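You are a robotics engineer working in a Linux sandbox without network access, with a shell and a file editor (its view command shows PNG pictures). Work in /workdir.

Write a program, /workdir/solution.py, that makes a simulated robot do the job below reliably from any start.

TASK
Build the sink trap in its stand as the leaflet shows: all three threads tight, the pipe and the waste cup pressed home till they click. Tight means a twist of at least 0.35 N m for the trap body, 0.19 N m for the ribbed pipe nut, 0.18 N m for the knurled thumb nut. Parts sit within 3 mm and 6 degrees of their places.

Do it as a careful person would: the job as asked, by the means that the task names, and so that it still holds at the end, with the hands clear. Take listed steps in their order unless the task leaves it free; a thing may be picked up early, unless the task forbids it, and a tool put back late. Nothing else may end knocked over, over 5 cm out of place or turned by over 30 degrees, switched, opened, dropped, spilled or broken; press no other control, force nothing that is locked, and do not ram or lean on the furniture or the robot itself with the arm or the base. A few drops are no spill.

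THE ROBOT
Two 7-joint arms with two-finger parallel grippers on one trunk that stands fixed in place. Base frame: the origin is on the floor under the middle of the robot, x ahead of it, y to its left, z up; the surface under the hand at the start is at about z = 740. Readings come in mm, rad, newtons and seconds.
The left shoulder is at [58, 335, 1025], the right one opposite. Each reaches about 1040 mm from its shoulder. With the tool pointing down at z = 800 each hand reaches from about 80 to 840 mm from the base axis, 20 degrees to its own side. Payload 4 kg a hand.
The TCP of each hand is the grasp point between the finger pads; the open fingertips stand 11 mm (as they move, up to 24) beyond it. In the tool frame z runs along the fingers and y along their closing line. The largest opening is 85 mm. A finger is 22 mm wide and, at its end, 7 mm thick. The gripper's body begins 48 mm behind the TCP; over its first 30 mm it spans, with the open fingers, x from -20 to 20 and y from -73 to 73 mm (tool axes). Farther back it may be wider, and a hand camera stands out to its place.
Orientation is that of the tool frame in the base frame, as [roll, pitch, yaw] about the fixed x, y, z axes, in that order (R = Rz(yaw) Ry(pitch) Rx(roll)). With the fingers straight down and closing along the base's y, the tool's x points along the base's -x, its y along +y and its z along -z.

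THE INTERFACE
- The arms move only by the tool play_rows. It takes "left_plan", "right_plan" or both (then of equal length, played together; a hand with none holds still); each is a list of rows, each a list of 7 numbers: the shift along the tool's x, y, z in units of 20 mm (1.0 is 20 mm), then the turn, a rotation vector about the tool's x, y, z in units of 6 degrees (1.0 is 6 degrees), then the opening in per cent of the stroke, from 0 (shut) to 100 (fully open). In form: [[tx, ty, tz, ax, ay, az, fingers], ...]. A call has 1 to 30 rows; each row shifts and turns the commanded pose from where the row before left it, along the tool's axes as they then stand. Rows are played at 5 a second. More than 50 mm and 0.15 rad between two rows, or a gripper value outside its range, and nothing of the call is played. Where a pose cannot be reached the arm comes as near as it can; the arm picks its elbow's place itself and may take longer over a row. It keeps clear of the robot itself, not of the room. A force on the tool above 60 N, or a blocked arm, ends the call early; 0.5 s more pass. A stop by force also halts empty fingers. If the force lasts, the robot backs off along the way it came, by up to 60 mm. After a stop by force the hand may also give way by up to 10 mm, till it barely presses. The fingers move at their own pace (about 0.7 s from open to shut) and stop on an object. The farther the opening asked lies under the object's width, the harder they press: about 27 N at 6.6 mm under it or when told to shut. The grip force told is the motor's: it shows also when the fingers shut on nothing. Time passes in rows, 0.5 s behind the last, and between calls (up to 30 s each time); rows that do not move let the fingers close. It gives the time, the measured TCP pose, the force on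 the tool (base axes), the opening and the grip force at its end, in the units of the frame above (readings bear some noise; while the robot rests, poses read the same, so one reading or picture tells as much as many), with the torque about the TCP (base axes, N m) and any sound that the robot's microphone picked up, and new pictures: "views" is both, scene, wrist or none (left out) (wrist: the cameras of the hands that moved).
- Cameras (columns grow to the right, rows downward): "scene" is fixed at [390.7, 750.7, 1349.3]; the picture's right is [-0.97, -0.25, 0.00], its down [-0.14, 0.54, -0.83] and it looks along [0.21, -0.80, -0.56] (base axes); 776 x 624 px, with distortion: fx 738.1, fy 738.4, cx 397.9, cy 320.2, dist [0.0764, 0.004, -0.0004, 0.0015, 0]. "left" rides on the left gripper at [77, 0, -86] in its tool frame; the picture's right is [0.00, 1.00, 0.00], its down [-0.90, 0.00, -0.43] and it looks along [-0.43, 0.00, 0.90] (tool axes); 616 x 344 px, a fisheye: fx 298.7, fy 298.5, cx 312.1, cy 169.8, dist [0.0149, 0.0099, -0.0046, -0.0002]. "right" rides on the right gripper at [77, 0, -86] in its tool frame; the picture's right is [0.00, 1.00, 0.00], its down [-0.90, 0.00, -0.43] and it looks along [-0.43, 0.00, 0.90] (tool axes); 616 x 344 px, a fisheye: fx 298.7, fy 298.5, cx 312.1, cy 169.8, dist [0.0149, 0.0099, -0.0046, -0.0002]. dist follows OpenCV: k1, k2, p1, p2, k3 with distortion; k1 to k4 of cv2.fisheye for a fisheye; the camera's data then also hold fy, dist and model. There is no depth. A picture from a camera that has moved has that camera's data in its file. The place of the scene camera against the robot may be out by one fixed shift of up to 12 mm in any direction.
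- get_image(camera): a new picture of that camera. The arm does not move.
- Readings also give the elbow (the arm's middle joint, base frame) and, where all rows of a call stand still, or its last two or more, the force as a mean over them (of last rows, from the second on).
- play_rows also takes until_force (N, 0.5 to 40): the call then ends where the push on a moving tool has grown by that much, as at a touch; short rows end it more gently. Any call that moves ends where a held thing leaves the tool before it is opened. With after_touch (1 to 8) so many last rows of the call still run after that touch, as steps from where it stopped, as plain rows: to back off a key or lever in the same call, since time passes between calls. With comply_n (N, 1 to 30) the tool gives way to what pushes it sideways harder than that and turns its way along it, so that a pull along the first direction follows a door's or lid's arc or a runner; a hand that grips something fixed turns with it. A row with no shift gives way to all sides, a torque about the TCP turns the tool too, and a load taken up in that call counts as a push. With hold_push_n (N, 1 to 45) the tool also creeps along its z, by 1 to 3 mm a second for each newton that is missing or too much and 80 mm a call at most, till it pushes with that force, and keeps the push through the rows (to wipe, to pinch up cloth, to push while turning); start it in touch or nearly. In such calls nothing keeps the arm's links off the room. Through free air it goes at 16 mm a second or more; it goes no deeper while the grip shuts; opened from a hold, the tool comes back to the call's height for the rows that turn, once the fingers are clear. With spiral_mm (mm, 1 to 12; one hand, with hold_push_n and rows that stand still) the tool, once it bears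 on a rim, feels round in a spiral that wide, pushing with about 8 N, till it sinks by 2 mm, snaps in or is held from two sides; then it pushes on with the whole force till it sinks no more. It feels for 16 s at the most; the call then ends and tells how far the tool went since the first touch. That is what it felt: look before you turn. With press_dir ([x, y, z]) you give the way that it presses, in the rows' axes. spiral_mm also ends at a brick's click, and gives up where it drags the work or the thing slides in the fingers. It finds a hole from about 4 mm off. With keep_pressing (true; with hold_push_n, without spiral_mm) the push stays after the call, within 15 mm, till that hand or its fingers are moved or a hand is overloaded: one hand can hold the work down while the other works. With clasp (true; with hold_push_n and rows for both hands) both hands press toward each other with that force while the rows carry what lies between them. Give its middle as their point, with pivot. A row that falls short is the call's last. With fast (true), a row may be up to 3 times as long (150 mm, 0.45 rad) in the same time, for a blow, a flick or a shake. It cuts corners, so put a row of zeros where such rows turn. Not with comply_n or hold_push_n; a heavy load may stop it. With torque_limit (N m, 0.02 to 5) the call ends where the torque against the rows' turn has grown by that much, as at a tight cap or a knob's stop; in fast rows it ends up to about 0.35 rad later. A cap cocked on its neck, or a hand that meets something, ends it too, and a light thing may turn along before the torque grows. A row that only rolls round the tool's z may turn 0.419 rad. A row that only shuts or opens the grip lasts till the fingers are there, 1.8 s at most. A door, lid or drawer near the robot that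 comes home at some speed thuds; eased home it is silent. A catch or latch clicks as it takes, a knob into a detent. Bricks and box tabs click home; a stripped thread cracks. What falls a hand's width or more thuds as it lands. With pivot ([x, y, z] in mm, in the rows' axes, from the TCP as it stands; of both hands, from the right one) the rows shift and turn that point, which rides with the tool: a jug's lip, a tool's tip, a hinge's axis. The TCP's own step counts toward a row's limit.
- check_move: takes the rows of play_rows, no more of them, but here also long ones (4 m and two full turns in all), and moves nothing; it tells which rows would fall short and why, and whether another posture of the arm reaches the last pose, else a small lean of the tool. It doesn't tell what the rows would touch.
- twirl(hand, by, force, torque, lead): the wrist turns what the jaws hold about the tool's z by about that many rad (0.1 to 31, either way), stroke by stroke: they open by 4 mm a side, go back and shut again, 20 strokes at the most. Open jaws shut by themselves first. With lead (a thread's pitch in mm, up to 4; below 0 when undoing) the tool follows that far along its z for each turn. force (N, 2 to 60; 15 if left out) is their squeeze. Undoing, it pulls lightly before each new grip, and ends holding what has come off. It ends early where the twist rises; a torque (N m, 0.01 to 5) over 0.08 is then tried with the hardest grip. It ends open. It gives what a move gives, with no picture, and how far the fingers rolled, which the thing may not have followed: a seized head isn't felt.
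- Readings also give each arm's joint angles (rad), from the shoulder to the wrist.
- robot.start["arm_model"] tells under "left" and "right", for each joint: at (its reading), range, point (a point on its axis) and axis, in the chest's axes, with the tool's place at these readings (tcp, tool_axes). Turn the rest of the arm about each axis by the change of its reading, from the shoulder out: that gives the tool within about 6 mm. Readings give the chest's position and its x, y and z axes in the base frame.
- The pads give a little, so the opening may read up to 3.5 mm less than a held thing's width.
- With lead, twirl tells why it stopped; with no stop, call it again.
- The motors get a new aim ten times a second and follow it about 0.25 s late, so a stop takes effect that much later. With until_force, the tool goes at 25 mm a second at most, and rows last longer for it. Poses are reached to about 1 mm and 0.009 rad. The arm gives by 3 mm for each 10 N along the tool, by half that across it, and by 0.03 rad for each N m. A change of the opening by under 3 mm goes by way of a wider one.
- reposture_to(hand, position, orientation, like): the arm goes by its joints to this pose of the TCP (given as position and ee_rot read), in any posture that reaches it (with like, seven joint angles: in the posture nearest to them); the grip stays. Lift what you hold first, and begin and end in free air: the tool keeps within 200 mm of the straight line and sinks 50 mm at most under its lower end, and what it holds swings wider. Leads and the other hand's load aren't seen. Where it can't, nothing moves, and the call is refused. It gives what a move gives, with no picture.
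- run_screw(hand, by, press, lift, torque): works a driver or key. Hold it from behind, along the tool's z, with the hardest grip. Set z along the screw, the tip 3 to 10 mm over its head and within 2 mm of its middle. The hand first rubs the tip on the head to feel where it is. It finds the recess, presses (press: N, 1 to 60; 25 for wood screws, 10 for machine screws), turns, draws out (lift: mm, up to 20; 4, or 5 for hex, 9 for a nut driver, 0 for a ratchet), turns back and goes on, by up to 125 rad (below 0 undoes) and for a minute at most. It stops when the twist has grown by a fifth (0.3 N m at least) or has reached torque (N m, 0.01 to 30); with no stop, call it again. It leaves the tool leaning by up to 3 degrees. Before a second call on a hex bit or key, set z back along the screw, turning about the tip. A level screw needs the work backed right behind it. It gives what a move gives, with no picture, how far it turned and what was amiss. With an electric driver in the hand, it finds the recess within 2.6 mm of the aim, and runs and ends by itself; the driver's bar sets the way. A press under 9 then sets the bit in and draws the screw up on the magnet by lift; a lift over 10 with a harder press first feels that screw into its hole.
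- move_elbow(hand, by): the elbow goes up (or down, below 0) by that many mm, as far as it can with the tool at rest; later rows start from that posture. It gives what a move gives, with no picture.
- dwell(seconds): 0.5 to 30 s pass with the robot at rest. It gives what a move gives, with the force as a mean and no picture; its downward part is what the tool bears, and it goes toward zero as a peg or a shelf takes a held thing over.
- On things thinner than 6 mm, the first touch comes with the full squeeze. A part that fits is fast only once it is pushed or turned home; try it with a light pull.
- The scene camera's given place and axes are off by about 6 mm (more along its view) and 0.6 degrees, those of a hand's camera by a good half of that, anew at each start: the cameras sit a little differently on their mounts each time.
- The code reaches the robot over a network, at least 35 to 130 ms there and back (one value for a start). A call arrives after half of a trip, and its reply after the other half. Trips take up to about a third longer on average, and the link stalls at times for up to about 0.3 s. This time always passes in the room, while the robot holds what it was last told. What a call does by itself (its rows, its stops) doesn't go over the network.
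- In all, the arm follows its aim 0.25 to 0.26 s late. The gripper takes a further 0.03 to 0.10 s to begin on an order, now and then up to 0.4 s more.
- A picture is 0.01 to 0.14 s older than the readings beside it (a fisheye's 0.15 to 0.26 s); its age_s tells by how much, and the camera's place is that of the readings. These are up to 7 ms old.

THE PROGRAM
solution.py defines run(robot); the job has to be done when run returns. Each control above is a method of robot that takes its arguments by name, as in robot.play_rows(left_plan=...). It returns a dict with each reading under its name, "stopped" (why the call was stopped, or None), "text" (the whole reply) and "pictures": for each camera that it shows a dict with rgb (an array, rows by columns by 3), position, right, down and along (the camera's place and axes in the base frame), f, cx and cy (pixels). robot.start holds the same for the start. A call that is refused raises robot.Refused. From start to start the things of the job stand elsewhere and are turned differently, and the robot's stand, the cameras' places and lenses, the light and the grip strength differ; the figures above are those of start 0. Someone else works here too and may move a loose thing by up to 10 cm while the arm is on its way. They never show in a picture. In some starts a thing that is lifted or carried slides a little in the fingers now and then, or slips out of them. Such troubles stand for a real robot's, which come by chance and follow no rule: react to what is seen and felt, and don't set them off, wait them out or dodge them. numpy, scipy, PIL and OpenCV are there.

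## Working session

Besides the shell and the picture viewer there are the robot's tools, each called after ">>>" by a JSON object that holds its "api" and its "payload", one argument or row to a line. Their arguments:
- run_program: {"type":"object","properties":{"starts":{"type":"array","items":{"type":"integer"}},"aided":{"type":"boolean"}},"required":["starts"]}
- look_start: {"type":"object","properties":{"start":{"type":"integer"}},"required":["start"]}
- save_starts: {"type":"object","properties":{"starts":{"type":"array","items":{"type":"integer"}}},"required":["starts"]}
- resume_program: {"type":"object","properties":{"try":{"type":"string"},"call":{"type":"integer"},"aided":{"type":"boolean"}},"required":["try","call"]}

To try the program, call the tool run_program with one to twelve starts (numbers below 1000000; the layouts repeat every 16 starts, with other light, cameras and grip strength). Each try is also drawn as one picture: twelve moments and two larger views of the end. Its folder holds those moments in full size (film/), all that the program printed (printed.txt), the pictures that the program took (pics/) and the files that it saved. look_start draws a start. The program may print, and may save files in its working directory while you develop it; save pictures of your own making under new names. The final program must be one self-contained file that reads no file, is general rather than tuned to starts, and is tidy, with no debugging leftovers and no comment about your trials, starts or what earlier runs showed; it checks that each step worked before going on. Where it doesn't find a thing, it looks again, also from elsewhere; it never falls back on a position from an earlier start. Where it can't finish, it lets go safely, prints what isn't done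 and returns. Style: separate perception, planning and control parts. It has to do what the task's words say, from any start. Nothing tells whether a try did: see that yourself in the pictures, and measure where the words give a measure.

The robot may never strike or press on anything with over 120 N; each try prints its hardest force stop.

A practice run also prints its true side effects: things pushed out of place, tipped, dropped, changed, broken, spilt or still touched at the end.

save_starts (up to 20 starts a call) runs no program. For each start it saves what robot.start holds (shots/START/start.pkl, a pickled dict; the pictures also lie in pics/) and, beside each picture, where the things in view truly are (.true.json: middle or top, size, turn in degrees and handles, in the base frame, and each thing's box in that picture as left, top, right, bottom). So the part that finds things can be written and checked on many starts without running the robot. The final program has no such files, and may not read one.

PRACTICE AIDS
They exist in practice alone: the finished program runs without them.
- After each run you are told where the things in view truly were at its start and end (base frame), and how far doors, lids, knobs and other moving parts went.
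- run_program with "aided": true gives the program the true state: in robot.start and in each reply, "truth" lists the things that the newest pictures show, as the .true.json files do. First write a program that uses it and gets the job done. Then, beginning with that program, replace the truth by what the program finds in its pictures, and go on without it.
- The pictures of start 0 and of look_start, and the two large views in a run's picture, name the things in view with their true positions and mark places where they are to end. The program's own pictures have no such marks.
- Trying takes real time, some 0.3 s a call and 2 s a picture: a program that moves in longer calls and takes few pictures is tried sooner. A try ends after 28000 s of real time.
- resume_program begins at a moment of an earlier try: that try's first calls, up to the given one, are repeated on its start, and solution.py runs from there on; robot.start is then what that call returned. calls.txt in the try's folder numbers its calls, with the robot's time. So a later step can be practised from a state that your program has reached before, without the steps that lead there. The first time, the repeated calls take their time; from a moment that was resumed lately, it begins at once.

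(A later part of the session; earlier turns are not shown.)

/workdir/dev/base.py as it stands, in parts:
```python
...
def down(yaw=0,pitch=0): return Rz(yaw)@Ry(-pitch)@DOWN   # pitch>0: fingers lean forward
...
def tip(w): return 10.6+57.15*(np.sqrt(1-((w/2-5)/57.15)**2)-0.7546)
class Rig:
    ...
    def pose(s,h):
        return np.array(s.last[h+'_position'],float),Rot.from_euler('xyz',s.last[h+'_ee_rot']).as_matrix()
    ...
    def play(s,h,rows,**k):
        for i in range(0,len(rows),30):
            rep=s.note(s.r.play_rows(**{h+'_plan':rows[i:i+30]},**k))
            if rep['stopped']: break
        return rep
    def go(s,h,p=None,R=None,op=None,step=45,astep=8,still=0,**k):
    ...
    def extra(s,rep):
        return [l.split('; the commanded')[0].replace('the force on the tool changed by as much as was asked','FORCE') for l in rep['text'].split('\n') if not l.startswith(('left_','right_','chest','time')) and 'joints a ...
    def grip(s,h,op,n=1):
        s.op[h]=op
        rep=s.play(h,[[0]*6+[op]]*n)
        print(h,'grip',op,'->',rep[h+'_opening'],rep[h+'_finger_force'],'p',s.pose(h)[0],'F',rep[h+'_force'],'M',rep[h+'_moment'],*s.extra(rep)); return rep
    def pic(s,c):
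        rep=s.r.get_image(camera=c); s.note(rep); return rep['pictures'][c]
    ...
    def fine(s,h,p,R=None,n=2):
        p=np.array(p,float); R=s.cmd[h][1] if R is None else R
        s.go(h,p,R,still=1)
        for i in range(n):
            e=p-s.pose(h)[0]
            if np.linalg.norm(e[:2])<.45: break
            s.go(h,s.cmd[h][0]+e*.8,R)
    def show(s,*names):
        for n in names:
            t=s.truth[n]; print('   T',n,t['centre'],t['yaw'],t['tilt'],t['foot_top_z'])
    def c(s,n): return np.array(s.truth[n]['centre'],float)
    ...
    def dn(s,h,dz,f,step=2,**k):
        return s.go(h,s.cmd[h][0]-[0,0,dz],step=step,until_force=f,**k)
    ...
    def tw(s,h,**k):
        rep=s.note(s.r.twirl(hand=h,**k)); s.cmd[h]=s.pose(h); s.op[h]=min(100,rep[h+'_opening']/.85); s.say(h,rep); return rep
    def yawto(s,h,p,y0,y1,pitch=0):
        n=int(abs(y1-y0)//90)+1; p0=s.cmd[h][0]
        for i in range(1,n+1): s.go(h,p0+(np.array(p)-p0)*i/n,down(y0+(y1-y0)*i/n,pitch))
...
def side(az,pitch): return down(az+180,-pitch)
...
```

>>> {"api": "resume_program", "payload": {
  "try": "013_start11",
  "call": 129,
  "aided": true
}}

```text
start 11: the program ran to its end; ended at 210 s after 13 calls; force stops 0; side effects: trap bowl is still touched; trap body is still touched; picture: runs/014_start11/film.png
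truly, at the start (base frame, mm): trap stand middle [526.0, 17.0, 769.0], turned -110.0 degrees; trap bowl middle [570.0, 227.0, 778.0], turned -16.0 degrees; bowl seal middle [655.0, 170.0, 756.0], turned -90.0 degrees; pipe seal middle [695.0, -140.0, 757.0], turned -90.0 degrees; sink gasket middle [600.0, -260.0, 756.0], turned -90.0 degrees; steel waste flange middle [461.0, -322.0, 754.0], turned -160.0 degrees; trap body middle [623.0, 380.0, 781.0], turned -116.0 degrees; inlet pipe middle [705.0, 92.0, 786.0], turned -176.0 degrees; ribbed pipe nut middle [763.0, -271.0, 756.0], turned -30.0 degrees; waste cup middle [606.0, -356.0, 771.0], turned -157.0 degrees; knurled thumb nut middle [659.0, -203.0, 762.0], turned 100.0 degrees; green drying board middle [605.0, 10.0, 747.0], turned -90.0 degrees
truly, at the end (base frame, mm): trap stand middle [526.0, 17.0, 769.0], turned -110.0 degrees; trap bowl middle [526.0, 18.0, 798.0], turned 22.0 degrees; bowl seal middle [526.0, 18.0, 819.0], turned -90.0 degrees; pipe seal middle [695.0, -140.0, 757.0], turned -90.0 degrees; sink gasket middle [600.0, -260.0, 756.0], turned -90.0 degrees; steel waste flange middle [461.0, -322.0, 754.0], turned -160.0 degrees; trap body middle [536.0, 17.0, 856.0], turned -8.0 degrees; inlet pipe middle [705.0, 92.0, 786.0], turned -176.0 degrees; ribbed pipe nut middle [763.0, -271.0, 756.0], turned -30.0 degrees; waste cup middle [606.0, -356.0, 771.0], turned -157.0 degrees; knurled thumb nut middle [659.0, -203.0, 762.0], turned 100.0 degrees; green drying board middle [605.0, 10.0, 747.0], turned -90.0 degrees; sink trap leaflet middle [884.0, 26.0, 873.0], turned -92.0 degrees
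r at [527.6  17.5 901. ] ypr [-23.98  -0.33  -0.25] F [-1.3, -0.5, 4.5] M [-0.13, 0.11, 0.05] op 38.3 41.1 j7 1.768 t 190.3
    -168.0 [822.0, 891.0] 24.0 -0.05
r at [527.4  17.1 901.3] ypr [-48.34  -0.2   -0.36] F [-1.1, -0.7, 3.5] M [-0.14, 0.11, 0.05] op 38.3 41.0 j7 1.393 t 192.1
    168.0 [822.0, 890.0] 24.0 -0.06
r at [527.   16.9 901.1] ypr [-72.11  -0.09  -0.39] F [-1.3, -0.7, 3.9] M [-0.17, 0.35, 0.06] op 38.3 41.0 j7 1.026 t 193.8
    144.0 [822.0, 890.0] 24.0 -0.09
r at [526.4  16.9 901. ] ypr [-96.    -0.19  -0.19] F [-0.3, -0.1, 3.9] M [0.02, 0.36, 0.0] op 38.3 40.6 j7 0.66 t 195.6
    120.0 [822.0, 890.0] 24.0 -0.03
r at [526.8  17.  900.9] ypr [-120.01   -0.03   -0.02] F [-1.7, -2.4, 5.3] M [-0.01, 0.13, 0.04] op 38.3 40.0 j7 0.295 t 197.3
    96.0 [822.0, 890.0] 24.0 -0.07
r at [526.6  17.4 900.8] ypr [-144.08   -0.19    0.03] F [-3.2, -1.2, 5.2] M [-0.19, 0.09, -0.02] op 38.3 40.9 j7 -0.077 t 199.1
    72.0 [822.0, 890.0] 24.0 0.01
r at [526.4  17.3 900.7] ypr [-168.14   -0.24   -0.04] F [-1.7, -0.8, 4.7] M [-0.24, 0.0, 0.03] op 38.3 40.5 j7 -0.443 t 200.8
    48.0 [822.0, 890.0] 24.0 -0.05
r at [526.7  17.6 900.5] ypr [167.8   -0.15  -0.13] F [-1.5, -0.7, 3.9] M [0.05, 0.08, 0.03] op 38.3 41.0 j7 -0.813 t 202.6
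    24.0 [821.0, 890.0] 24.0 -0.05
r at [526.7  17.8 900.4] ypr [144.42  -0.13  -0.21] F [-0.6, 0.5, 3.3] M [0.01, 0.02, 0.36] op 38.3 40.6 j7 -1.173 t 204.7
    0.0 [821.0, 890.0] 24.0 -0.32
r at [528.1  15.6 900.2] ypr [120.07  -0.11  -0.26] F [-1.3, -2.2, 5.5] M [-0.12, 0.15, 0.27] op 38.3 40.9 j7 -1.543 t 207.3
    -7.0 [821.0, 890.0] 24.0 -0.2
r at [526.8  16.2 900.6] ypr [112.68  -0.14  -0.56] F [0.1, -0.1, 1.5] M [0.0, -0.03, -0.16] op 38.3 40.5 j7 -1.662 t 208.4 stopped in row 3 (right hand): the torque grew by the amount asked
    -8.0 [821.0, 890.0] 22.0 0.17
r at [526.8  16.3 900.6] ypr [112.68  -0.14  -0.56] F [0.1, -0.4, 0.6] M [-0.05, 0.2, -0.15] op 38.3 41.0 j7 -1.662 t 209.5
l at [522.9  22.6 809.7] ypr [ 95.32 -33.62 -80.51] F [-0.2, 0.0, 0.3] M [-0.01, -0.19, 0.15] op 57.6 40.5 j7 0.372 t 209.5
   T bowl seal [526.0, 18.0, 819.0] -90.0 0 [817.0, 822.0]
```

```bash
cd /workdir
cat >> dev/base.py <<'E'
def curve(g,h,name,n,deg,lim,**k):
    for i in range(n):
        rep=g.play(h,[[0,0,0,0,0,deg/6,0]]+[[0]*7]*3,**k); p,R=g.pose(h); g.cmd[h]=(p,R); t=g.truth[name]
        print(' yaw %.1f z %.1f Mz %.2f Fz %.1f left %.2f'%(np.degrees(np.arctan2(-R[1,0],-R[0,0])),p[2],rep[h+'_moment'][2],rep[h+'_force'][2],rep['left_moment'][2]),t['yaw'],t['foot_top_z'],g.truth['trap bowl']['yaw'],rep[h+'_opening'],*g.extra(rep))
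        if abs(rep[h+'_moment'][2])>lim: break
E
cat > dev/e13.py <<'E'
def run(robot):
    g=Rig(robot)
    g.op['left']=0; g.op['right']=0
    h='right'; S=np.array([526.6,17.3])
    g.grip(h,85); g.go(h,[S[0],S[1],915]); g.yawto(h,[S[0],S[1],915],-192,-156); g.fine(h,[S[0],S[1],855+tip(57)]); g.grip(h,0)
    curve(g,h,'trap body',14,4,2)
    g.tw(h,by=.5,force=60,torque=.8); g.show('trap body','trap bowl')
E
cat dev/base.py dev/e13.py > solution.py
```

```text
(no output)
```

>>> {"api": "resume_program", "payload": {
  "try": "014_start11",
  "call": 137,
  "aided": true
}}

```text
start 11: the program ran to its end; ended at 234 s after 22 calls; force stops 0; side effects: trap bowl is still touched; picture: runs/015_start11/film.png
truly, at the start (base frame, mm): trap stand middle [526.0, 17.0, 769.0], turned -110.0 degrees; trap bowl middle [570.0, 227.0, 778.0], turned -16.0 degrees; bowl seal middle [655.0, 170.0, 756.0], turned -90.0 degrees; pipe seal middle [695.0, -140.0, 757.0], turned -90.0 degrees; sink gasket middle [600.0, -260.0, 756.0], turned -90.0 degrees; steel waste flange middle [461.0, -322.0, 754.0], turned -160.0 degrees; trap body middle [623.0, 380.0, 781.0], turned -116.0 degrees; inlet pipe middle [705.0, 92.0, 786.0], turned -176.0 degrees; ribbed pipe nut middle [763.0, -271.0, 756.0], turned -30.0 degrees; waste cup middle [606.0, -356.0, 771.0], turned -157.0 degrees; knurled thumb nut middle [659.0, -203.0, 762.0], turned 100.0 degrees; green drying board middle [605.0, 10.0, 747.0], turned -90.0 degrees
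truly, at the end (base frame, mm): trap stand middle [526.0, 18.0, 769.0], turned -110.0 degrees; trap bowl middle [526.0, 18.0, 798.0], turned 19.0 degrees; bowl seal middle [526.0, 19.0, 819.0], turned -93.0 degrees; pipe seal middle [695.0, -140.0, 757.0], turned -90.0 degrees; steel waste flange middle [461.0, -322.0, 754.0], turned -160.0 degrees; trap body middle [536.0, 16.0, 856.0], turned -17.0 degrees; inlet pipe middle [705.0, 92.0, 786.0], turned -176.0 degrees; ribbed pipe nut middle [763.0, -271.0, 756.0], turned -30.0 degrees; waste cup middle [606.0, -356.0, 771.0], turned -157.0 degrees; knurled thumb nut middle [659.0, -203.0, 762.0], turned 100.0 degrees; green drying board middle [605.0, 10.0, 747.0], turned -90.0 degrees; sink trap leaflet middle [884.0, 26.0, 873.0], turned -92.0 degrees
right grip 85 -> 72.6 0.0 p [526.6  17.6 900.2] F [-0.1, 0.4, 0.0] M [-0.03, -0.02, -0.01]
right grip 0 -> 56.7 40.3 p [526.2  17.  874.7] F [-0.7, -0.8, 1.4] M [-0.14, -0.14, -0.04]
 yaw -159.9 z 874.6 Mz 0.07 Fz -0.6 left -0.04 20.0 [821.0, 890.0] 24.0 56.7
 yaw -164.1 z 874.6 Mz -0.05 Fz 0.4 left 0.05 15.0 [821.0, 890.0] 24.0 56.7
 yaw -168.1 z 874.6 Mz 0.06 Fz 1.4 left -0.02 12.0 [821.0, 890.0] 24.0 56.7
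 yaw -171.8 z 874.6 Mz 0.08 Fz 1.3 left -0.06 8.0 [821.0, 890.0] 24.0 56.7
 yaw -175.6 z 874.6 Mz 0.23 Fz 1.3 left -0.20 4.0 [821.0, 890.0] 24.0 56.7
 yaw -179.6 z 874.8 Mz 0.33 Fz 2.7 left -0.26 0.0 [821.0, 890.0] 24.0 56.7
 yaw 177.0 z 874.7 Mz 0.58 Fz 2.4 left -0.53 -3.0 [821.0, 890.0] 23.0 56.7
 yaw 173.3 z 874.6 Mz 0.69 Fz 1.1 left -0.71 -7.0 [821.0, 889.0] 23.0 56.7
 yaw 168.8 z 874.5 Mz 0.59 Fz 2.0 left -0.54 -7.0 [821.0, 890.0] 23.0 56.7
 yaw 164.3 z 874.6 Mz 0.26 Fz 0.6 left -0.25 -7.0 [821.0, 890.0] 23.0 56.3
 yaw 161.2 z 874.7 Mz 0.79 Fz 3.8 left -0.76 -8.0 [821.0, 890.0] 23.0 56.1
 yaw 157.8 z 874.7 Mz 0.90 Fz 1.4 left -0.93 -11.0 [821.0, 890.0] 21.0 56.1
 yaw 153.8 z 874.7 Mz 0.99 Fz 2.3 left -0.99 -13.0 [821.0, 890.0] 21.0 56.1
 yaw 149.8 z 874.7 Mz 1.08 Fz 0.2 left -1.08 -15.0 [821.0, 890.0] 20.0 56.3
r at [525.9  18.2 874.7] ypr [119.32  -0.1   -0.14] F [-0.5, -0.5, 0.0] M [-0.02, 0.0, 0.04] op 71.0 0.1 j7 -1.545 t 234.3 fingers rolled: 0.506 strokes: 1
   T trap body [536.0, 16.0, 856.0] -17.0 1 [821.0, 890.0]
   T trap bowl [526.0, 18.0, 798.0] 19.0 1 [767.0, 830.0]
```

```bash
cd /workdir; tail -1 runs/015_start11/calls.txt
cat > dev/e14.py <<'E'
def run(robot):
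    g=Rig(robot)
    g.op['left']=0
    h='right'; S=np.array([526.3,18.2])
    g.go(h,[S[0],S[1],990]); g.yawto(h,[S[0],S[1],990],-240,0); g.pic(h)
    R=down(30,22); b=g.c('inlet pipe'); G=np.array([b[0],b[1],747+62.])-R[:,2]*12
    g.go(h,[650,60,960],R,op=60); g.go(h,G-R[:,2]*50,R); g.fine(h,G); g.grip(h,0); g.go(h,[G[0]-30,G[1]-15,900]); g.go(h,[600,60,980]); g.show('inlet pipe')
    P=np.array([S[0],S[1],890+62+4.])-R[:,2]*12
    g.go(h,P+[0,0,25]); g.fine(h,P); g.pic('left'); g.show('inlet pipe')
    g.dn(h,40,5,step=1.5); g.show('inlet pipe'); g.dn(h,20,8,step=1); g.show('inlet pipe'); g.grip(h,60); g.show('inlet pipe')
    g.go(h,[S[0],S[1],1020]); g.go(h,[S[0],S[1],1020],down(0),op=25); top=g.truth['inlet pipe']['foot_top_z'][1]; g.go(h,[S[0],S[1],top+28],still=2)
    for i in range(14):
        g.v=True; rep=g.go(h,g.cmd[h][0]-[0,0,1.5],still=2); g.v=False; g.show('inlet pipe')
        if rep[h+'_force'][2]>35: break
    g.go(h,[S[0],S[1],1020],op=25); g.pic(h); g.pic('scene')
E
cat dev/base.py dev/e14.py > solution.py
```

```text
159 234.3 s twirl
```

>>> {"api": "resume_program", "payload": {
  "try": "015_start11",
  "call": 159,
  "aided": true
}}

```text
start 11: the program ran to its end; ended at 285 s after 40 calls; force stops 0; side effects: trap bowl is still touched; picture: runs/016_start11/film.png
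truly, at the start (base frame, mm): trap stand middle [526.0, 17.0, 769.0], turned -110.0 degrees; trap bowl middle [570.0, 227.0, 778.0], turned -16.0 degrees; bowl seal middle [655.0, 170.0, 756.0], turned -90.0 degrees; pipe seal middle [695.0, -140.0, 757.0], turned -90.0 degrees; sink gasket middle [600.0, -260.0, 756.0], turned -90.0 degrees; steel waste flange middle [461.0, -322.0, 754.0], turned -160.0 degrees; trap body middle [623.0, 380.0, 781.0], turned -116.0 degrees; inlet pipe middle [705.0, 92.0, 786.0], turned -176.0 degrees; ribbed pipe nut middle [763.0, -271.0, 756.0], turned -30.0 degrees; waste cup middle [606.0, -356.0, 771.0], turned -157.0 degrees; knurled thumb nut middle [659.0, -203.0, 762.0], turned 100.0 degrees; green drying board middle [605.0, 10.0, 747.0], turned -90.0 degrees
truly, at the end (base frame, mm): trap stand middle [526.0, 18.0, 769.0], turned -110.0 degrees; trap bowl middle [526.0, 18.0, 798.0], turned 20.0 degrees; bowl seal middle [526.0, 18.0, 819.0], turned -93.0 degrees; pipe seal middle [695.0, -140.0, 757.0], turned -90.0 degrees; sink gasket middle [600.0, -260.0, 756.0], turned -90.0 degrees; steel waste flange middle [461.0, -322.0, 754.0], turned -160.0 degrees; trap body middle [536.0, 15.0, 856.0], turned -17.0 degrees; inlet pipe middle [526.0, 19.0, 905.0], turned -176.0 degrees; ribbed pipe nut middle [763.0, -271.0, 756.0], turned -30.0 degrees; waste cup middle [606.0, -356.0, 771.0], turned -157.0 degrees; knurled thumb nut middle [659.0, -203.0, 762.0], turned 100.0 degrees; green drying board middle [605.0, 10.0, 747.0], turned -90.0 degrees; sink trap leaflet middle [884.0, 26.0, 873.0], turned -92.0 degrees
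4.0]
r at [526.   16.8 970. ] err [-0.3 -1.4  1. ] rot [-0.09 -0.    0.09] F [0.2, 0.7, 0.0] M [0.02, -0.03, -0.02] op 21.1 0.1 t 269.7
   T inlet pipe [526.0, 19.0, 905.0] -176.0 0 [865.0, 944.0]
r at [527.1  17.3 968.1] err [ 0.8 -0.9  0.6] rot [-0.09 -0.    0.09] F [-0.6, -0.3, 0.3] M [-0.03, -0.01, -0.01] op 21.1 0.0 t 270.9
   T inlet pipe [526.0, 19.0, 905.0] -176.0 0 [865.0, 944.0]
r at [526.   17.2 967.4] err [-0.3 -1.   1.4] rot [0.02 0.   0.09] F [-0.8, -0.4, 2.5] M [-0.01, 0.02, 0.04] op 21.6 0.3 t 272.0
   T inlet pipe [526.0, 19.0, 904.0] -176.0 0 [865.0, 944.0]
r at [526.1  17.3 967.4] err [-0.2 -0.9  2.9] rot [-0.03 -0.11  0.09] F [-0.6, -0.7, 5.1] M [0.0, 0.04, -0.01] op 21.6 0.3 t 273.2
   T inlet pipe [526.0, 19.0, 904.0] -176.0 0 [865.0, 944.0]
r at [526.2  17.4 967.3] err [-0.1 -0.8  4.3] rot [-0.03 -0.11  0.09] F [-1.5, -0.8, 7.4] M [-0.03, 0.05, -0.01] op 21.6 0.2 t 274.3
   T inlet pipe [526.0, 19.0, 904.0] -176.0 0 [865.0, 944.0]
r at [526.3  17.6 967.3] err [0.1 0.2 1.5] rot [0. 0. 0.] F [-0.7, -1.0, 7.8] M [-0.02, 0.06, -0.01] op 21.6 0.6 t 275.5
   T inlet pipe [527.0, 19.0, 904.0] -176.0 0 [865.0, 944.0]
r at [526.6  17.6 967.5] err [0.4 0.2 3.2] rot [ 0.13 -0.11  0.  ] F [-0.9, -1.5, 11.0] M [-0.03, 0.08, 0.04] op 21.6 0.7 t 276.6
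   T inlet pipe [527.0, 19.0, 904.0] -176.0 1 [865.0, 944.0]
r at [526.7  17.7 967.4] err [0.5 0.3 4.6] rot [ 0.   -0.11  0.  ] F [-1.9, -1.9, 12.3] M [-0.05, 0.07, 0.05] op 21.6 0.4 t 277.8
   T inlet pipe [527.0, 19.0, 904.0] -176.0 1 [865.0, 944.0]
r at [526.4  17.2 967.3] err [-0.3 -0.5  1.4] rot [ 0.24 -0.06  0.  ] F [-0.9, -2.6, 14.9] M [-0.03, 0.08, 0.0] op 21.6 0.2 t 278.9
   T inlet pipe [527.0, 19.0, 904.0] -176.0 0 [865.0, 944.0]
r at [526.7  17.6 967.3] err [ 0.  -0.1  2.9] rot [ 0.13 -0.06  0.  ] F [-1.7, -2.6, 17.2] M [-0.11, 0.13, 0.05] op 22.2 2.1 t 280.1
   T inlet pipe [527.0, 19.0, 904.0] -176.0 1 [865.0, 944.0]
r at [526.9  17.5 967.2] err [ 0.2 -0.2  4.3] rot [ 0.24 -0.06  0.  ] F [-3.0, -2.8, 19.8] M [-0.11, 0.14, 0.02] op 22.2 1.6 t 281.2
   T inlet pipe [527.0, 19.0, 904.0] -176.0 1 [865.0, 944.0]
r at [526.6  17.7 967.2] err [-0.3  0.2  1.5] rot [ 0.   -0.11  0.  ] F [-1.0, -2.8, 21.3] M [-0.15, 0.15, 0.05] op 22.2 2.1 t 282.4
   T inlet pipe [527.0, 19.0, 904.0] -176.0 1 [865.0, 944.0]
r at [526.7  17.5 967.1] err [-0.2  0.   2.9] rot [ 0.06 -0.23 -0.41] F [-2.2, -2.2, 23.8] M [-0.14, 0.11, 0.1] op 22.2 2.2 t 283.5
   T inlet pipe [527.0, 19.0, 904.0] -176.0 1 [865.0, 943.0]
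```

```bash
cd /workdir; ls; ls runs | tail -5; cat dev/base.py
```

```text
dev
pics
runs
shots
solution.py
start0
w
012_start11
013_start11
014_start11
015_start11
016_start11
import numpy as np, cv2, pickle
from scipy.spatial.transform import Rotation as Rot
np.set_printoptions(precision=2,suppress=True,linewidth=200)
def Rz(a): return Rot.from_rotvec([0,0,np.radians(a)]).as_matrix()
def Ry(a): return Rot.from_rotvec([0,np.radians(a),0]).as_matrix()
def Rx(a): return Rot.from_rotvec([np.radians(a),0,0]).as_matrix()
DOWN=np.diag([-1.,1,-1])
def down(yaw=0,pitch=0): return Rz(yaw)@Ry(-pitch)@DOWN   # pitch>0: fingers lean forward
CAM=np.array([77.,0,-86]); 
def tip(w): return 10.6+57.15*(np.sqrt(1-((w/2-5)/57.15)**2)-0.7546)
class Rig:
    v=False
    def __init__(s,robot):
        s.r=robot; s.last=robot.start; s.truth={}
        s.op={h:(100 if s.last[h+'_opening']>84 else 0 if s.last[h+'_finger_force']>5 else s.last[h+'_opening']/.85) for h in('left','right')}
        s.note(s.last); s.cmd={h:s.pose(h) for h in('left','right')}
    def note(s,rep):
        if 'left_position' in rep: s.last=rep
        tr=rep.get('truth')
        if tr:
            for t in (tr['things'] if isinstance(tr,dict) else tr): s.truth[t['name']]=t
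        return rep
    def pose(s,h):
        return np.array(s.last[h+'_position'],float),Rot.from_euler('xyz',s.last[h+'_ee_rot']).as_matrix()
    def rows(s,p0,R0,p1,R1,op,step=45,astep=8,n=None):
        rv=Rot.from_matrix(R0.T@R1).as_rotvec()
        n=n or max(1,int(np.ceil(max(np.linalg.norm(p1-p0)/step,np.degrees(np.linalg.norm(rv))/astep))))
        out=[]
        for i in range(n):
            R=R0@Rot.from_rotvec(rv*i/n).as_matrix()
            out.append([*map(float,R.T@(p1-p0)/n/20),*map(float,np.degrees(rv)/n/6),float(op)])
        return out
    def play(s,h,rows,**k):
        for i in range(0,len(rows),30):
            rep=s.note(s.r.play_rows(**{h+'_plan':rows[i:i+30]},**k))
            if rep['stopped']: break
        return rep
    def go(s,h,p=None,R=None,op=None,step=45,astep=8,still=0,**k):
        p0,R0=s.cmd[h]
        if op is not None: s.op[h]=op
        p=p0 if p is None else np.array(p,float); R=R0 if R is None else R
        rep=s.play(h,s.rows(p0,R0,p,R,s.op[h],step,astep)+[[0]*6+[s.op[h]]]*still,**k)
        p1,R1=s.pose(h)
        s.err=p1-p
        s.cmd[h]=(p1,R1) if (rep['stopped'] or np.linalg.norm(p1-p)>4 or k.get('hold_push_n') or k.get('comply_n')) else (p,R)
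        if s.v or k or rep['stopped'] or s.extra(rep): print(h[0],'at',p1,'err',p1-p,'rot',np.degrees(Rot.from_matrix(R1@R.T).as_rotvec()),'F',rep[h+'_force'],'M',rep[h+'_moment'],'op',rep[h+'_opening'],rep[h+'_finger_force'],'t',rep['time'],*s.extra(rep))
        return rep
    def extra(s,rep):
        return [l.split('; the commanded')[0].replace('the force on the tool changed by as much as was asked','FORCE') for l in rep['text'].split('\n') if not l.startswith(('left_','right_','chest','time')) and 'joints allow' not in l]
    def grip(s,h,op,n=1):
        s.op[h]=op
        rep=s.play(h,[[0]*6+[op]]*n)
        print(h,'grip',op,'->',rep[h+'_opening'],rep[h+'_finger_force'],'p',s.pose(h)[0],'F',rep[h+'_force'],'M',rep[h+'_moment'],*s.extra(rep)); return rep
    def pic(s,c):
        rep=s.r.get_image(camera=c); s.note(rep); return rep['pictures'][c]
    def look(s,h,target,dist,yaw=0,pitch=0,off=0):
        R=down(yaw,pitch); a=np.radians(25.4-off); al=np.array([-np.sin(a),0,np.cos(a)])
        p=np.array(target,float)-R@(CAM+al*dist)
        s.go(h,p,R,still=2); return s.pic(h)
    def fine(s,h,p,R=None,n=2):
        p=np.array(p,float); R=s.cmd[h][1] if R is None else R
        s.go(h,p,R,still=1)
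        for i in range(n):
            e=p-s.pose(h)[0]
            if np.linalg.norm(e[:2])<.45: break
            s.go(h,s.cmd[h][0]+e*.8,R)
    def show(s,*names):
        for n in names:
            t=s.truth[n]; print('   T',n,t['centre'],t['yaw'],t['tilt'],t['foot_top_z'])
    def c(s,n): return np.array(s.truth[n]['centre'],float)
    def over(s,h,xy,R=None,z=1000,op=None):
        p=s.cmd[h][0]; s.go(h,[p[0],p[1],max(z,p[2])]) if p[2]<z-1 else None
        s.go(h,[xy[0],xy[1],z],R,op=op)
    def pick(s,h,xy,tipz,w,R=None,z=900,sq=0):
        R=down() if R is None else R
        s.over(h,xy,R,z,op=min(100,(w+16)/.85)); s.go(h,[xy[0],xy[1],tipz+tip(w)+25],R); s.fine(h,[xy[0],xy[1],tipz+tip(w)],R); s.grip(h,sq)
        s.go(h,[xy[0],xy[1],z],R)
    def dn(s,h,dz,f,step=2,**k):
        return s.go(h,s.cmd[h][0]-[0,0,dz],step=step,until_force=f,**k)
    def raw(s,h,rows,**k):
        rep=s.play(h,rows,**k); s.cmd[h]=s.pose(h); s.op[h]=rows[-1][6]; s.say(h,rep); return rep
    def say(s,h,rep):
        p,R=s.pose(h); print(h[0],'at',p,'ypr',Rot.from_matrix(R@DOWN).as_euler('zyx',degrees=True),'F',rep[h+'_force'],'M',rep[h+'_moment'],'op',rep[h+'_opening'],rep[h+'_finger_force'],'j7',rep[h+'_joint angles'][6],'t',rep['time'],*s.extra(rep))
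    def tw(s,h,**k):
        rep=s.note(s.r.twirl(hand=h,**k)); s.cmd[h]=s.pose(h); s.op[h]=min(100,rep[h+'_opening']/.85); s.say(h,rep); return rep
    def yawto(s,h,p,y0,y1,pitch=0):
        n=int(abs(y1-y0)//90)+1; p0=s.cmd[h][0]
        for i in range(1,n+1): s.go(h,p0+(np.array(p)-p0)*i/n,down(y0+(y1-y0)*i/n,pitch))
    def ringpick(s,h,n,D,z=900,R=None):
        b=s.c(n); R=down() if R is None else R
        s.over(h,b,R,z,op=(D+10)/.85); s.go(h,[b[0],b[1],790]); s.fine(h,[b[0],b[1],748.7+tip(D*.46)]); s.grip(h,0); s.go(h,[b[0],b[1],z])
    def joints(s,h): print(h,s.last[h+'_joint angles'],s.last[h+'_elbow'])
def side(az,pitch): return down(az+180,-pitch)
def ringrows(w0,ws,dz):
    rows=[]; w=w0
    for w1,d in zip(ws,dz):
        rows.append([0,0,(tip(w)-tip(w1)+d)/20,0,0,0,w1/.85]); w=w1
    return rows
def curve(g,h,name,n,deg,lim,**k):
    for i in range(n):
        rep=g.play(h,[[0,0,0,0,0,deg/6,0]]+[[0]*7]*3,**k); p,R=g.pose(h); g.cmd[h]=(p,R); t=g.truth[name]
        print(' yaw %.1f z %.1f Mz %.2f Fz %.1f left %.2f'%(np.degrees(np.arctan2(-R[1,0],-R[0,0])),p[2],rep[h+'_moment'][2],rep[h+'_force'][2],rep['left_moment'][2]),t['yaw'],t['foot_top_z'],g.truth['trap bowl']['yaw'],rep[h+'_opening'],*g.extra(rep))
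        if abs(rep[h+'_moment'][2])>lim: break
```

```bash
cd /workdir; cat dev/e14.py; cut -c1-420 runs/016_start11/printed.txt | head -80; cat runs/016_start11/calls.txt | tail -40
```

```text
def run(robot):
    g=Rig(robot)
    g.op['left']=0
    h='right'; S=np.array([526.3,18.2])
    g.go(h,[S[0],S[1],990]); g.yawto(h,[S[0],S[1],990],-240,0); g.pic(h)
    R=down(30,22); b=g.c('inlet pipe'); G=np.array([b[0],b[1],747+62.])-R[:,2]*12
    g.go(h,[650,60,960],R,op=60); g.go(h,G-R[:,2]*50,R); g.fine(h,G); g.grip(h,0); g.go(h,[G[0]-30,G[1]-15,900]); g.go(h,[600,60,980]); g.show('inlet pipe')
    P=np.array([S[0],S[1],890+62+4.])-R[:,2]*12
    g.go(h,P+[0,0,25]); g.fine(h,P); g.pic('left'); g.show('inlet pipe')
    g.dn(h,40,5,step=1.5); g.show('inlet pipe'); g.dn(h,20,8,step=1); g.show('inlet pipe'); g.grip(h,60); g.show('inlet pipe')
    g.go(h,[S[0],S[1],1020]); g.go(h,[S[0],S[1],1020],down(0),op=25); top=g.truth['inlet pipe']['foot_top_z'][1]; g.go(h,[S[0],S[1],top+28],still=2)
    for i in range(14):
        g.v=True; rep=g.go(h,g.cmd[h][0]-[0,0,1.5],still=2); g.v=False; g.show('inlet pipe')
        if rep[h+'_force'][2]>35: break
    g.go(h,[S[0],S[1],1020],op=25); g.pic(h); g.pic('scene')
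right grip 0 -> 31.7 40.8 p [700.3  90.4 819.9] F [-0.2, -0.8, -0.2] M [-0.03, 0.0, -0.01]
   T inlet pipe [605.0, 62.0, 946.0] -176.0 1 [907.0, 985.0]
   T inlet pipe [527.0, 18.0, 933.0] -176.0 1 [894.0, 973.0]
r at [522.1  16.7 938.4] err [-0.55  0.39 11.81] rot [0.02 0.01 0.18] F [-0.4, 0.0, 0.3] M [0.13, 0.04, -0.03] op 31.7 40.6 t 260.6 heard: snap stopped in row 22 (right hand): FORCE
   T inlet pipe [526.0, 19.0, 905.0] -176.0 0 [865.0, 944.0]
r at [522.3  16.5 938.4] err [ 0.2 -0.2 20. ] rot [-0.02 -0.08  0.04] F [0.5, 0.0, 0.6] M [0.09, -0.04, 0.02] op 31.7 41.1 t 262.6 stopped in row 7 (right hand): FORCE
   T inlet pipe [526.0, 19.0, 905.0] -176.0 1 [865.0, 944.0]
right grip 60 -> 51.0 0.0 p [522.4  16.  938.2] F [-0.5, -0.2, 0.6] M [0.01, -0.03, 0.0]
   T inlet pipe [526.0, 19.0, 905.0] -176.0 0 [865.0, 944.0]
r at [525.5  18.  971.3] err [-0.8 -0.2  0.8] rot [-0.09 -0.    0.09] F [0.5, 0.0, 0.0] M [0.0, 0.02, -0.03] op 21.1 0.2 t 268.6
   T inlet pipe [526.0, 19.0, 905.0] -176.0 0 [865.0, 944.0]
r at [526.   16.8 970. ] err [-0.3 -1.4  1. ] rot [-0.09 -0.    0.09] F [0.2, 0.7, 0.0] M [0.02, -0.03, -0.02] op 21.1 0.1 t 269.7
   T inlet pipe [526.0, 19.0, 905.0] -176.0 0 [865.0, 944.0]
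r at [527.1  17.3 968.1] err [ 0.8 -0.9  0.6] rot [-0.09 -0.    0.09] F [-0.6, -0.3, 0.3] M [-0.03, -0.01, -0.01] op 21.1 0.0 t 270.9
   T inlet pipe [526.0, 19.0, 905.0] -176.0 0 [865.0, 944.0]
r at [526.   17.2 967.4] err [-0.3 -1.   1.4] rot [0.02 0.   0.09] F [-0.8, -0.4, 2.5] M [-0.01, 0.02, 0.04] op 21.6 0.3 t 272.0
   T inlet pipe [526.0, 19.0, 904.0] -176.0 0 [865.0, 944.0]
r at [526.1  17.3 967.4] err [-0.2 -0.9  2.9] rot [-0.03 -0.11  0.09] F [-0.6, -0.7, 5.1] M [0.0, 0.04, -0.01] op 21.6 0.3 t 273.2
   T inlet pipe [526.0, 19.0, 904.0] -176.0 0 [865.0, 944.0]
r at [526.2  17.4 967.3] err [-0.1 -0.8  4.3] rot [-0.03 -0.11  0.09] F [-1.5, -0.8, 7.4] M [-0.03, 0.05, -0.01] op 21.6 0.2 t 274.3
   T inlet pipe [526.0, 19.0, 904.0] -176.0 0 [865.0, 944.0]
r at [526.3  17.6 967.3] err [0.1 0.2 1.5] rot [0. 0. 0.] F [-0.7, -1.0, 7.8] M [-0.02, 0.06, -0.01] op 21.6 0.6 t 275.5
   T inlet pipe [527.0, 19.0, 904.0] -176.0 0 [865.0, 944.0]
r at [526.6  17.6 967.5] err [0.4 0.2 3.2] rot [ 0.13 -0.11  0.  ] F [-0.9, -1.5, 11.0] M [-0.03, 0.08, 0.04] op 21.6 0.7 t 276.6
   T inlet pipe [527.0, 19.0, 904.0] -176.0 1 [865.0, 944.0]
r at [526.7  17.7 967.4] err [0.5 0.3 4.6] rot [ 0.   -0.11  0.  ] F [-1.9, -1.9, 12.3] M [-0.05, 0.07, 0.05] op 21.6 0.4 t 277.8
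   T inlet pipe [527.0, 19.0, 904.0] -176.0 1 [865.0, 944.0]
r at [526.4  17.2 967.3] err [-0.3 -0.5  1.4] rot [ 0.24 -0.06  0.  ] F [-0.9, -2.6, 14.9] M [-0.03, 0.08, 0.0] op 21.6 0.2 t 278.9
   T inlet pipe [527.0, 19.0, 904.0] -176.0 0 [865.0, 944.0]
r at [526.7  17.6 967.3] err [ 0.  -0.1  2.9] rot [ 0.13 -0.06  0.  ] F [-1.7, -2.6, 17.2] M [-0.11, 0.13, 0.05] op 22.2 2.1 t 280.1
   T inlet pipe [527.0, 19.0, 904.0] -176.0 1 [865.0, 944.0]
r at [526.9  17.5 967.2] err [ 0.2 -0.2  4.3] rot [ 0.24 -0.06  0.  ] F [-3.0, -2.8, 19.8] M [-0.11, 0.14, 0.02] op 22.2 1.6 t 281.2
   T inlet pipe [527.0, 19.0, 904.0] -176.0 1 [865.0, 944.0]
r at [526.6  17.7 967.2] err [-0.3  0.2  1.5] rot [ 0.   -0.11  0.  ] F [-1.0, -2.8, 21.3] M [-0.15, 0.15, 0.05] op 22.2 2.1 t 282.4
   T inlet pipe [527.0, 19.0, 904.0] -176.0 1 [865.0, 944.0]
r at [526.7  17.5 967.1] err [-0.2  0.   2.9] rot [ 0.06 -0.23 -0.41] F [-2.2, -2.2, 23.8] M [-0.14, 0.11, 0.1] op 22.2 2.2 t 283.5
   T inlet pipe [527.0, 19.0, 904.0] -176.0 1 [865.0, 943.0]
160 235.4 s play_rows
161 238.2 s play_rows
162 240.8 s play_rows
163 243.5 s play_rows
164 243.6 s get_image
165 245.1 s play_rows
166 246.4 s play_rows
167 247.6 s play_rows
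168 248.3 s play_rows
169 249.1 s play_rows
170 250.2 s play_rows
171 251.2 s play_rows
172 252.5 s play_rows
173 253.8 s play_rows
174 254.7 s play_rows
175 255.6 s play_rows
176 255.7 s get_image
177 260.6 s play_rows
178 262.6 s play_rows
179 263.6 s play_rows
180 264.5 s play_rows
181 266.1 s play_rows
182 267.4 s play_rows
183 268.6 s play_rows
184 269.7 s play_rows
185 270.9 s play_rows
186 272.0 s play_rows
187 273.2 s play_rows
188 274.3 s play_rows
189 275.5 s play_rows
190 276.6 s play_rows
191 277.8 s play_rows
192 278.9 s play_rows
193 280.1 s play_rows
194 281.2 s play_rows
195 282.4 s play_rows
196 283.5 s play_rows
197 284.8 s play_rows
198 284.9 s get_image
199 284.9 s get_image
```

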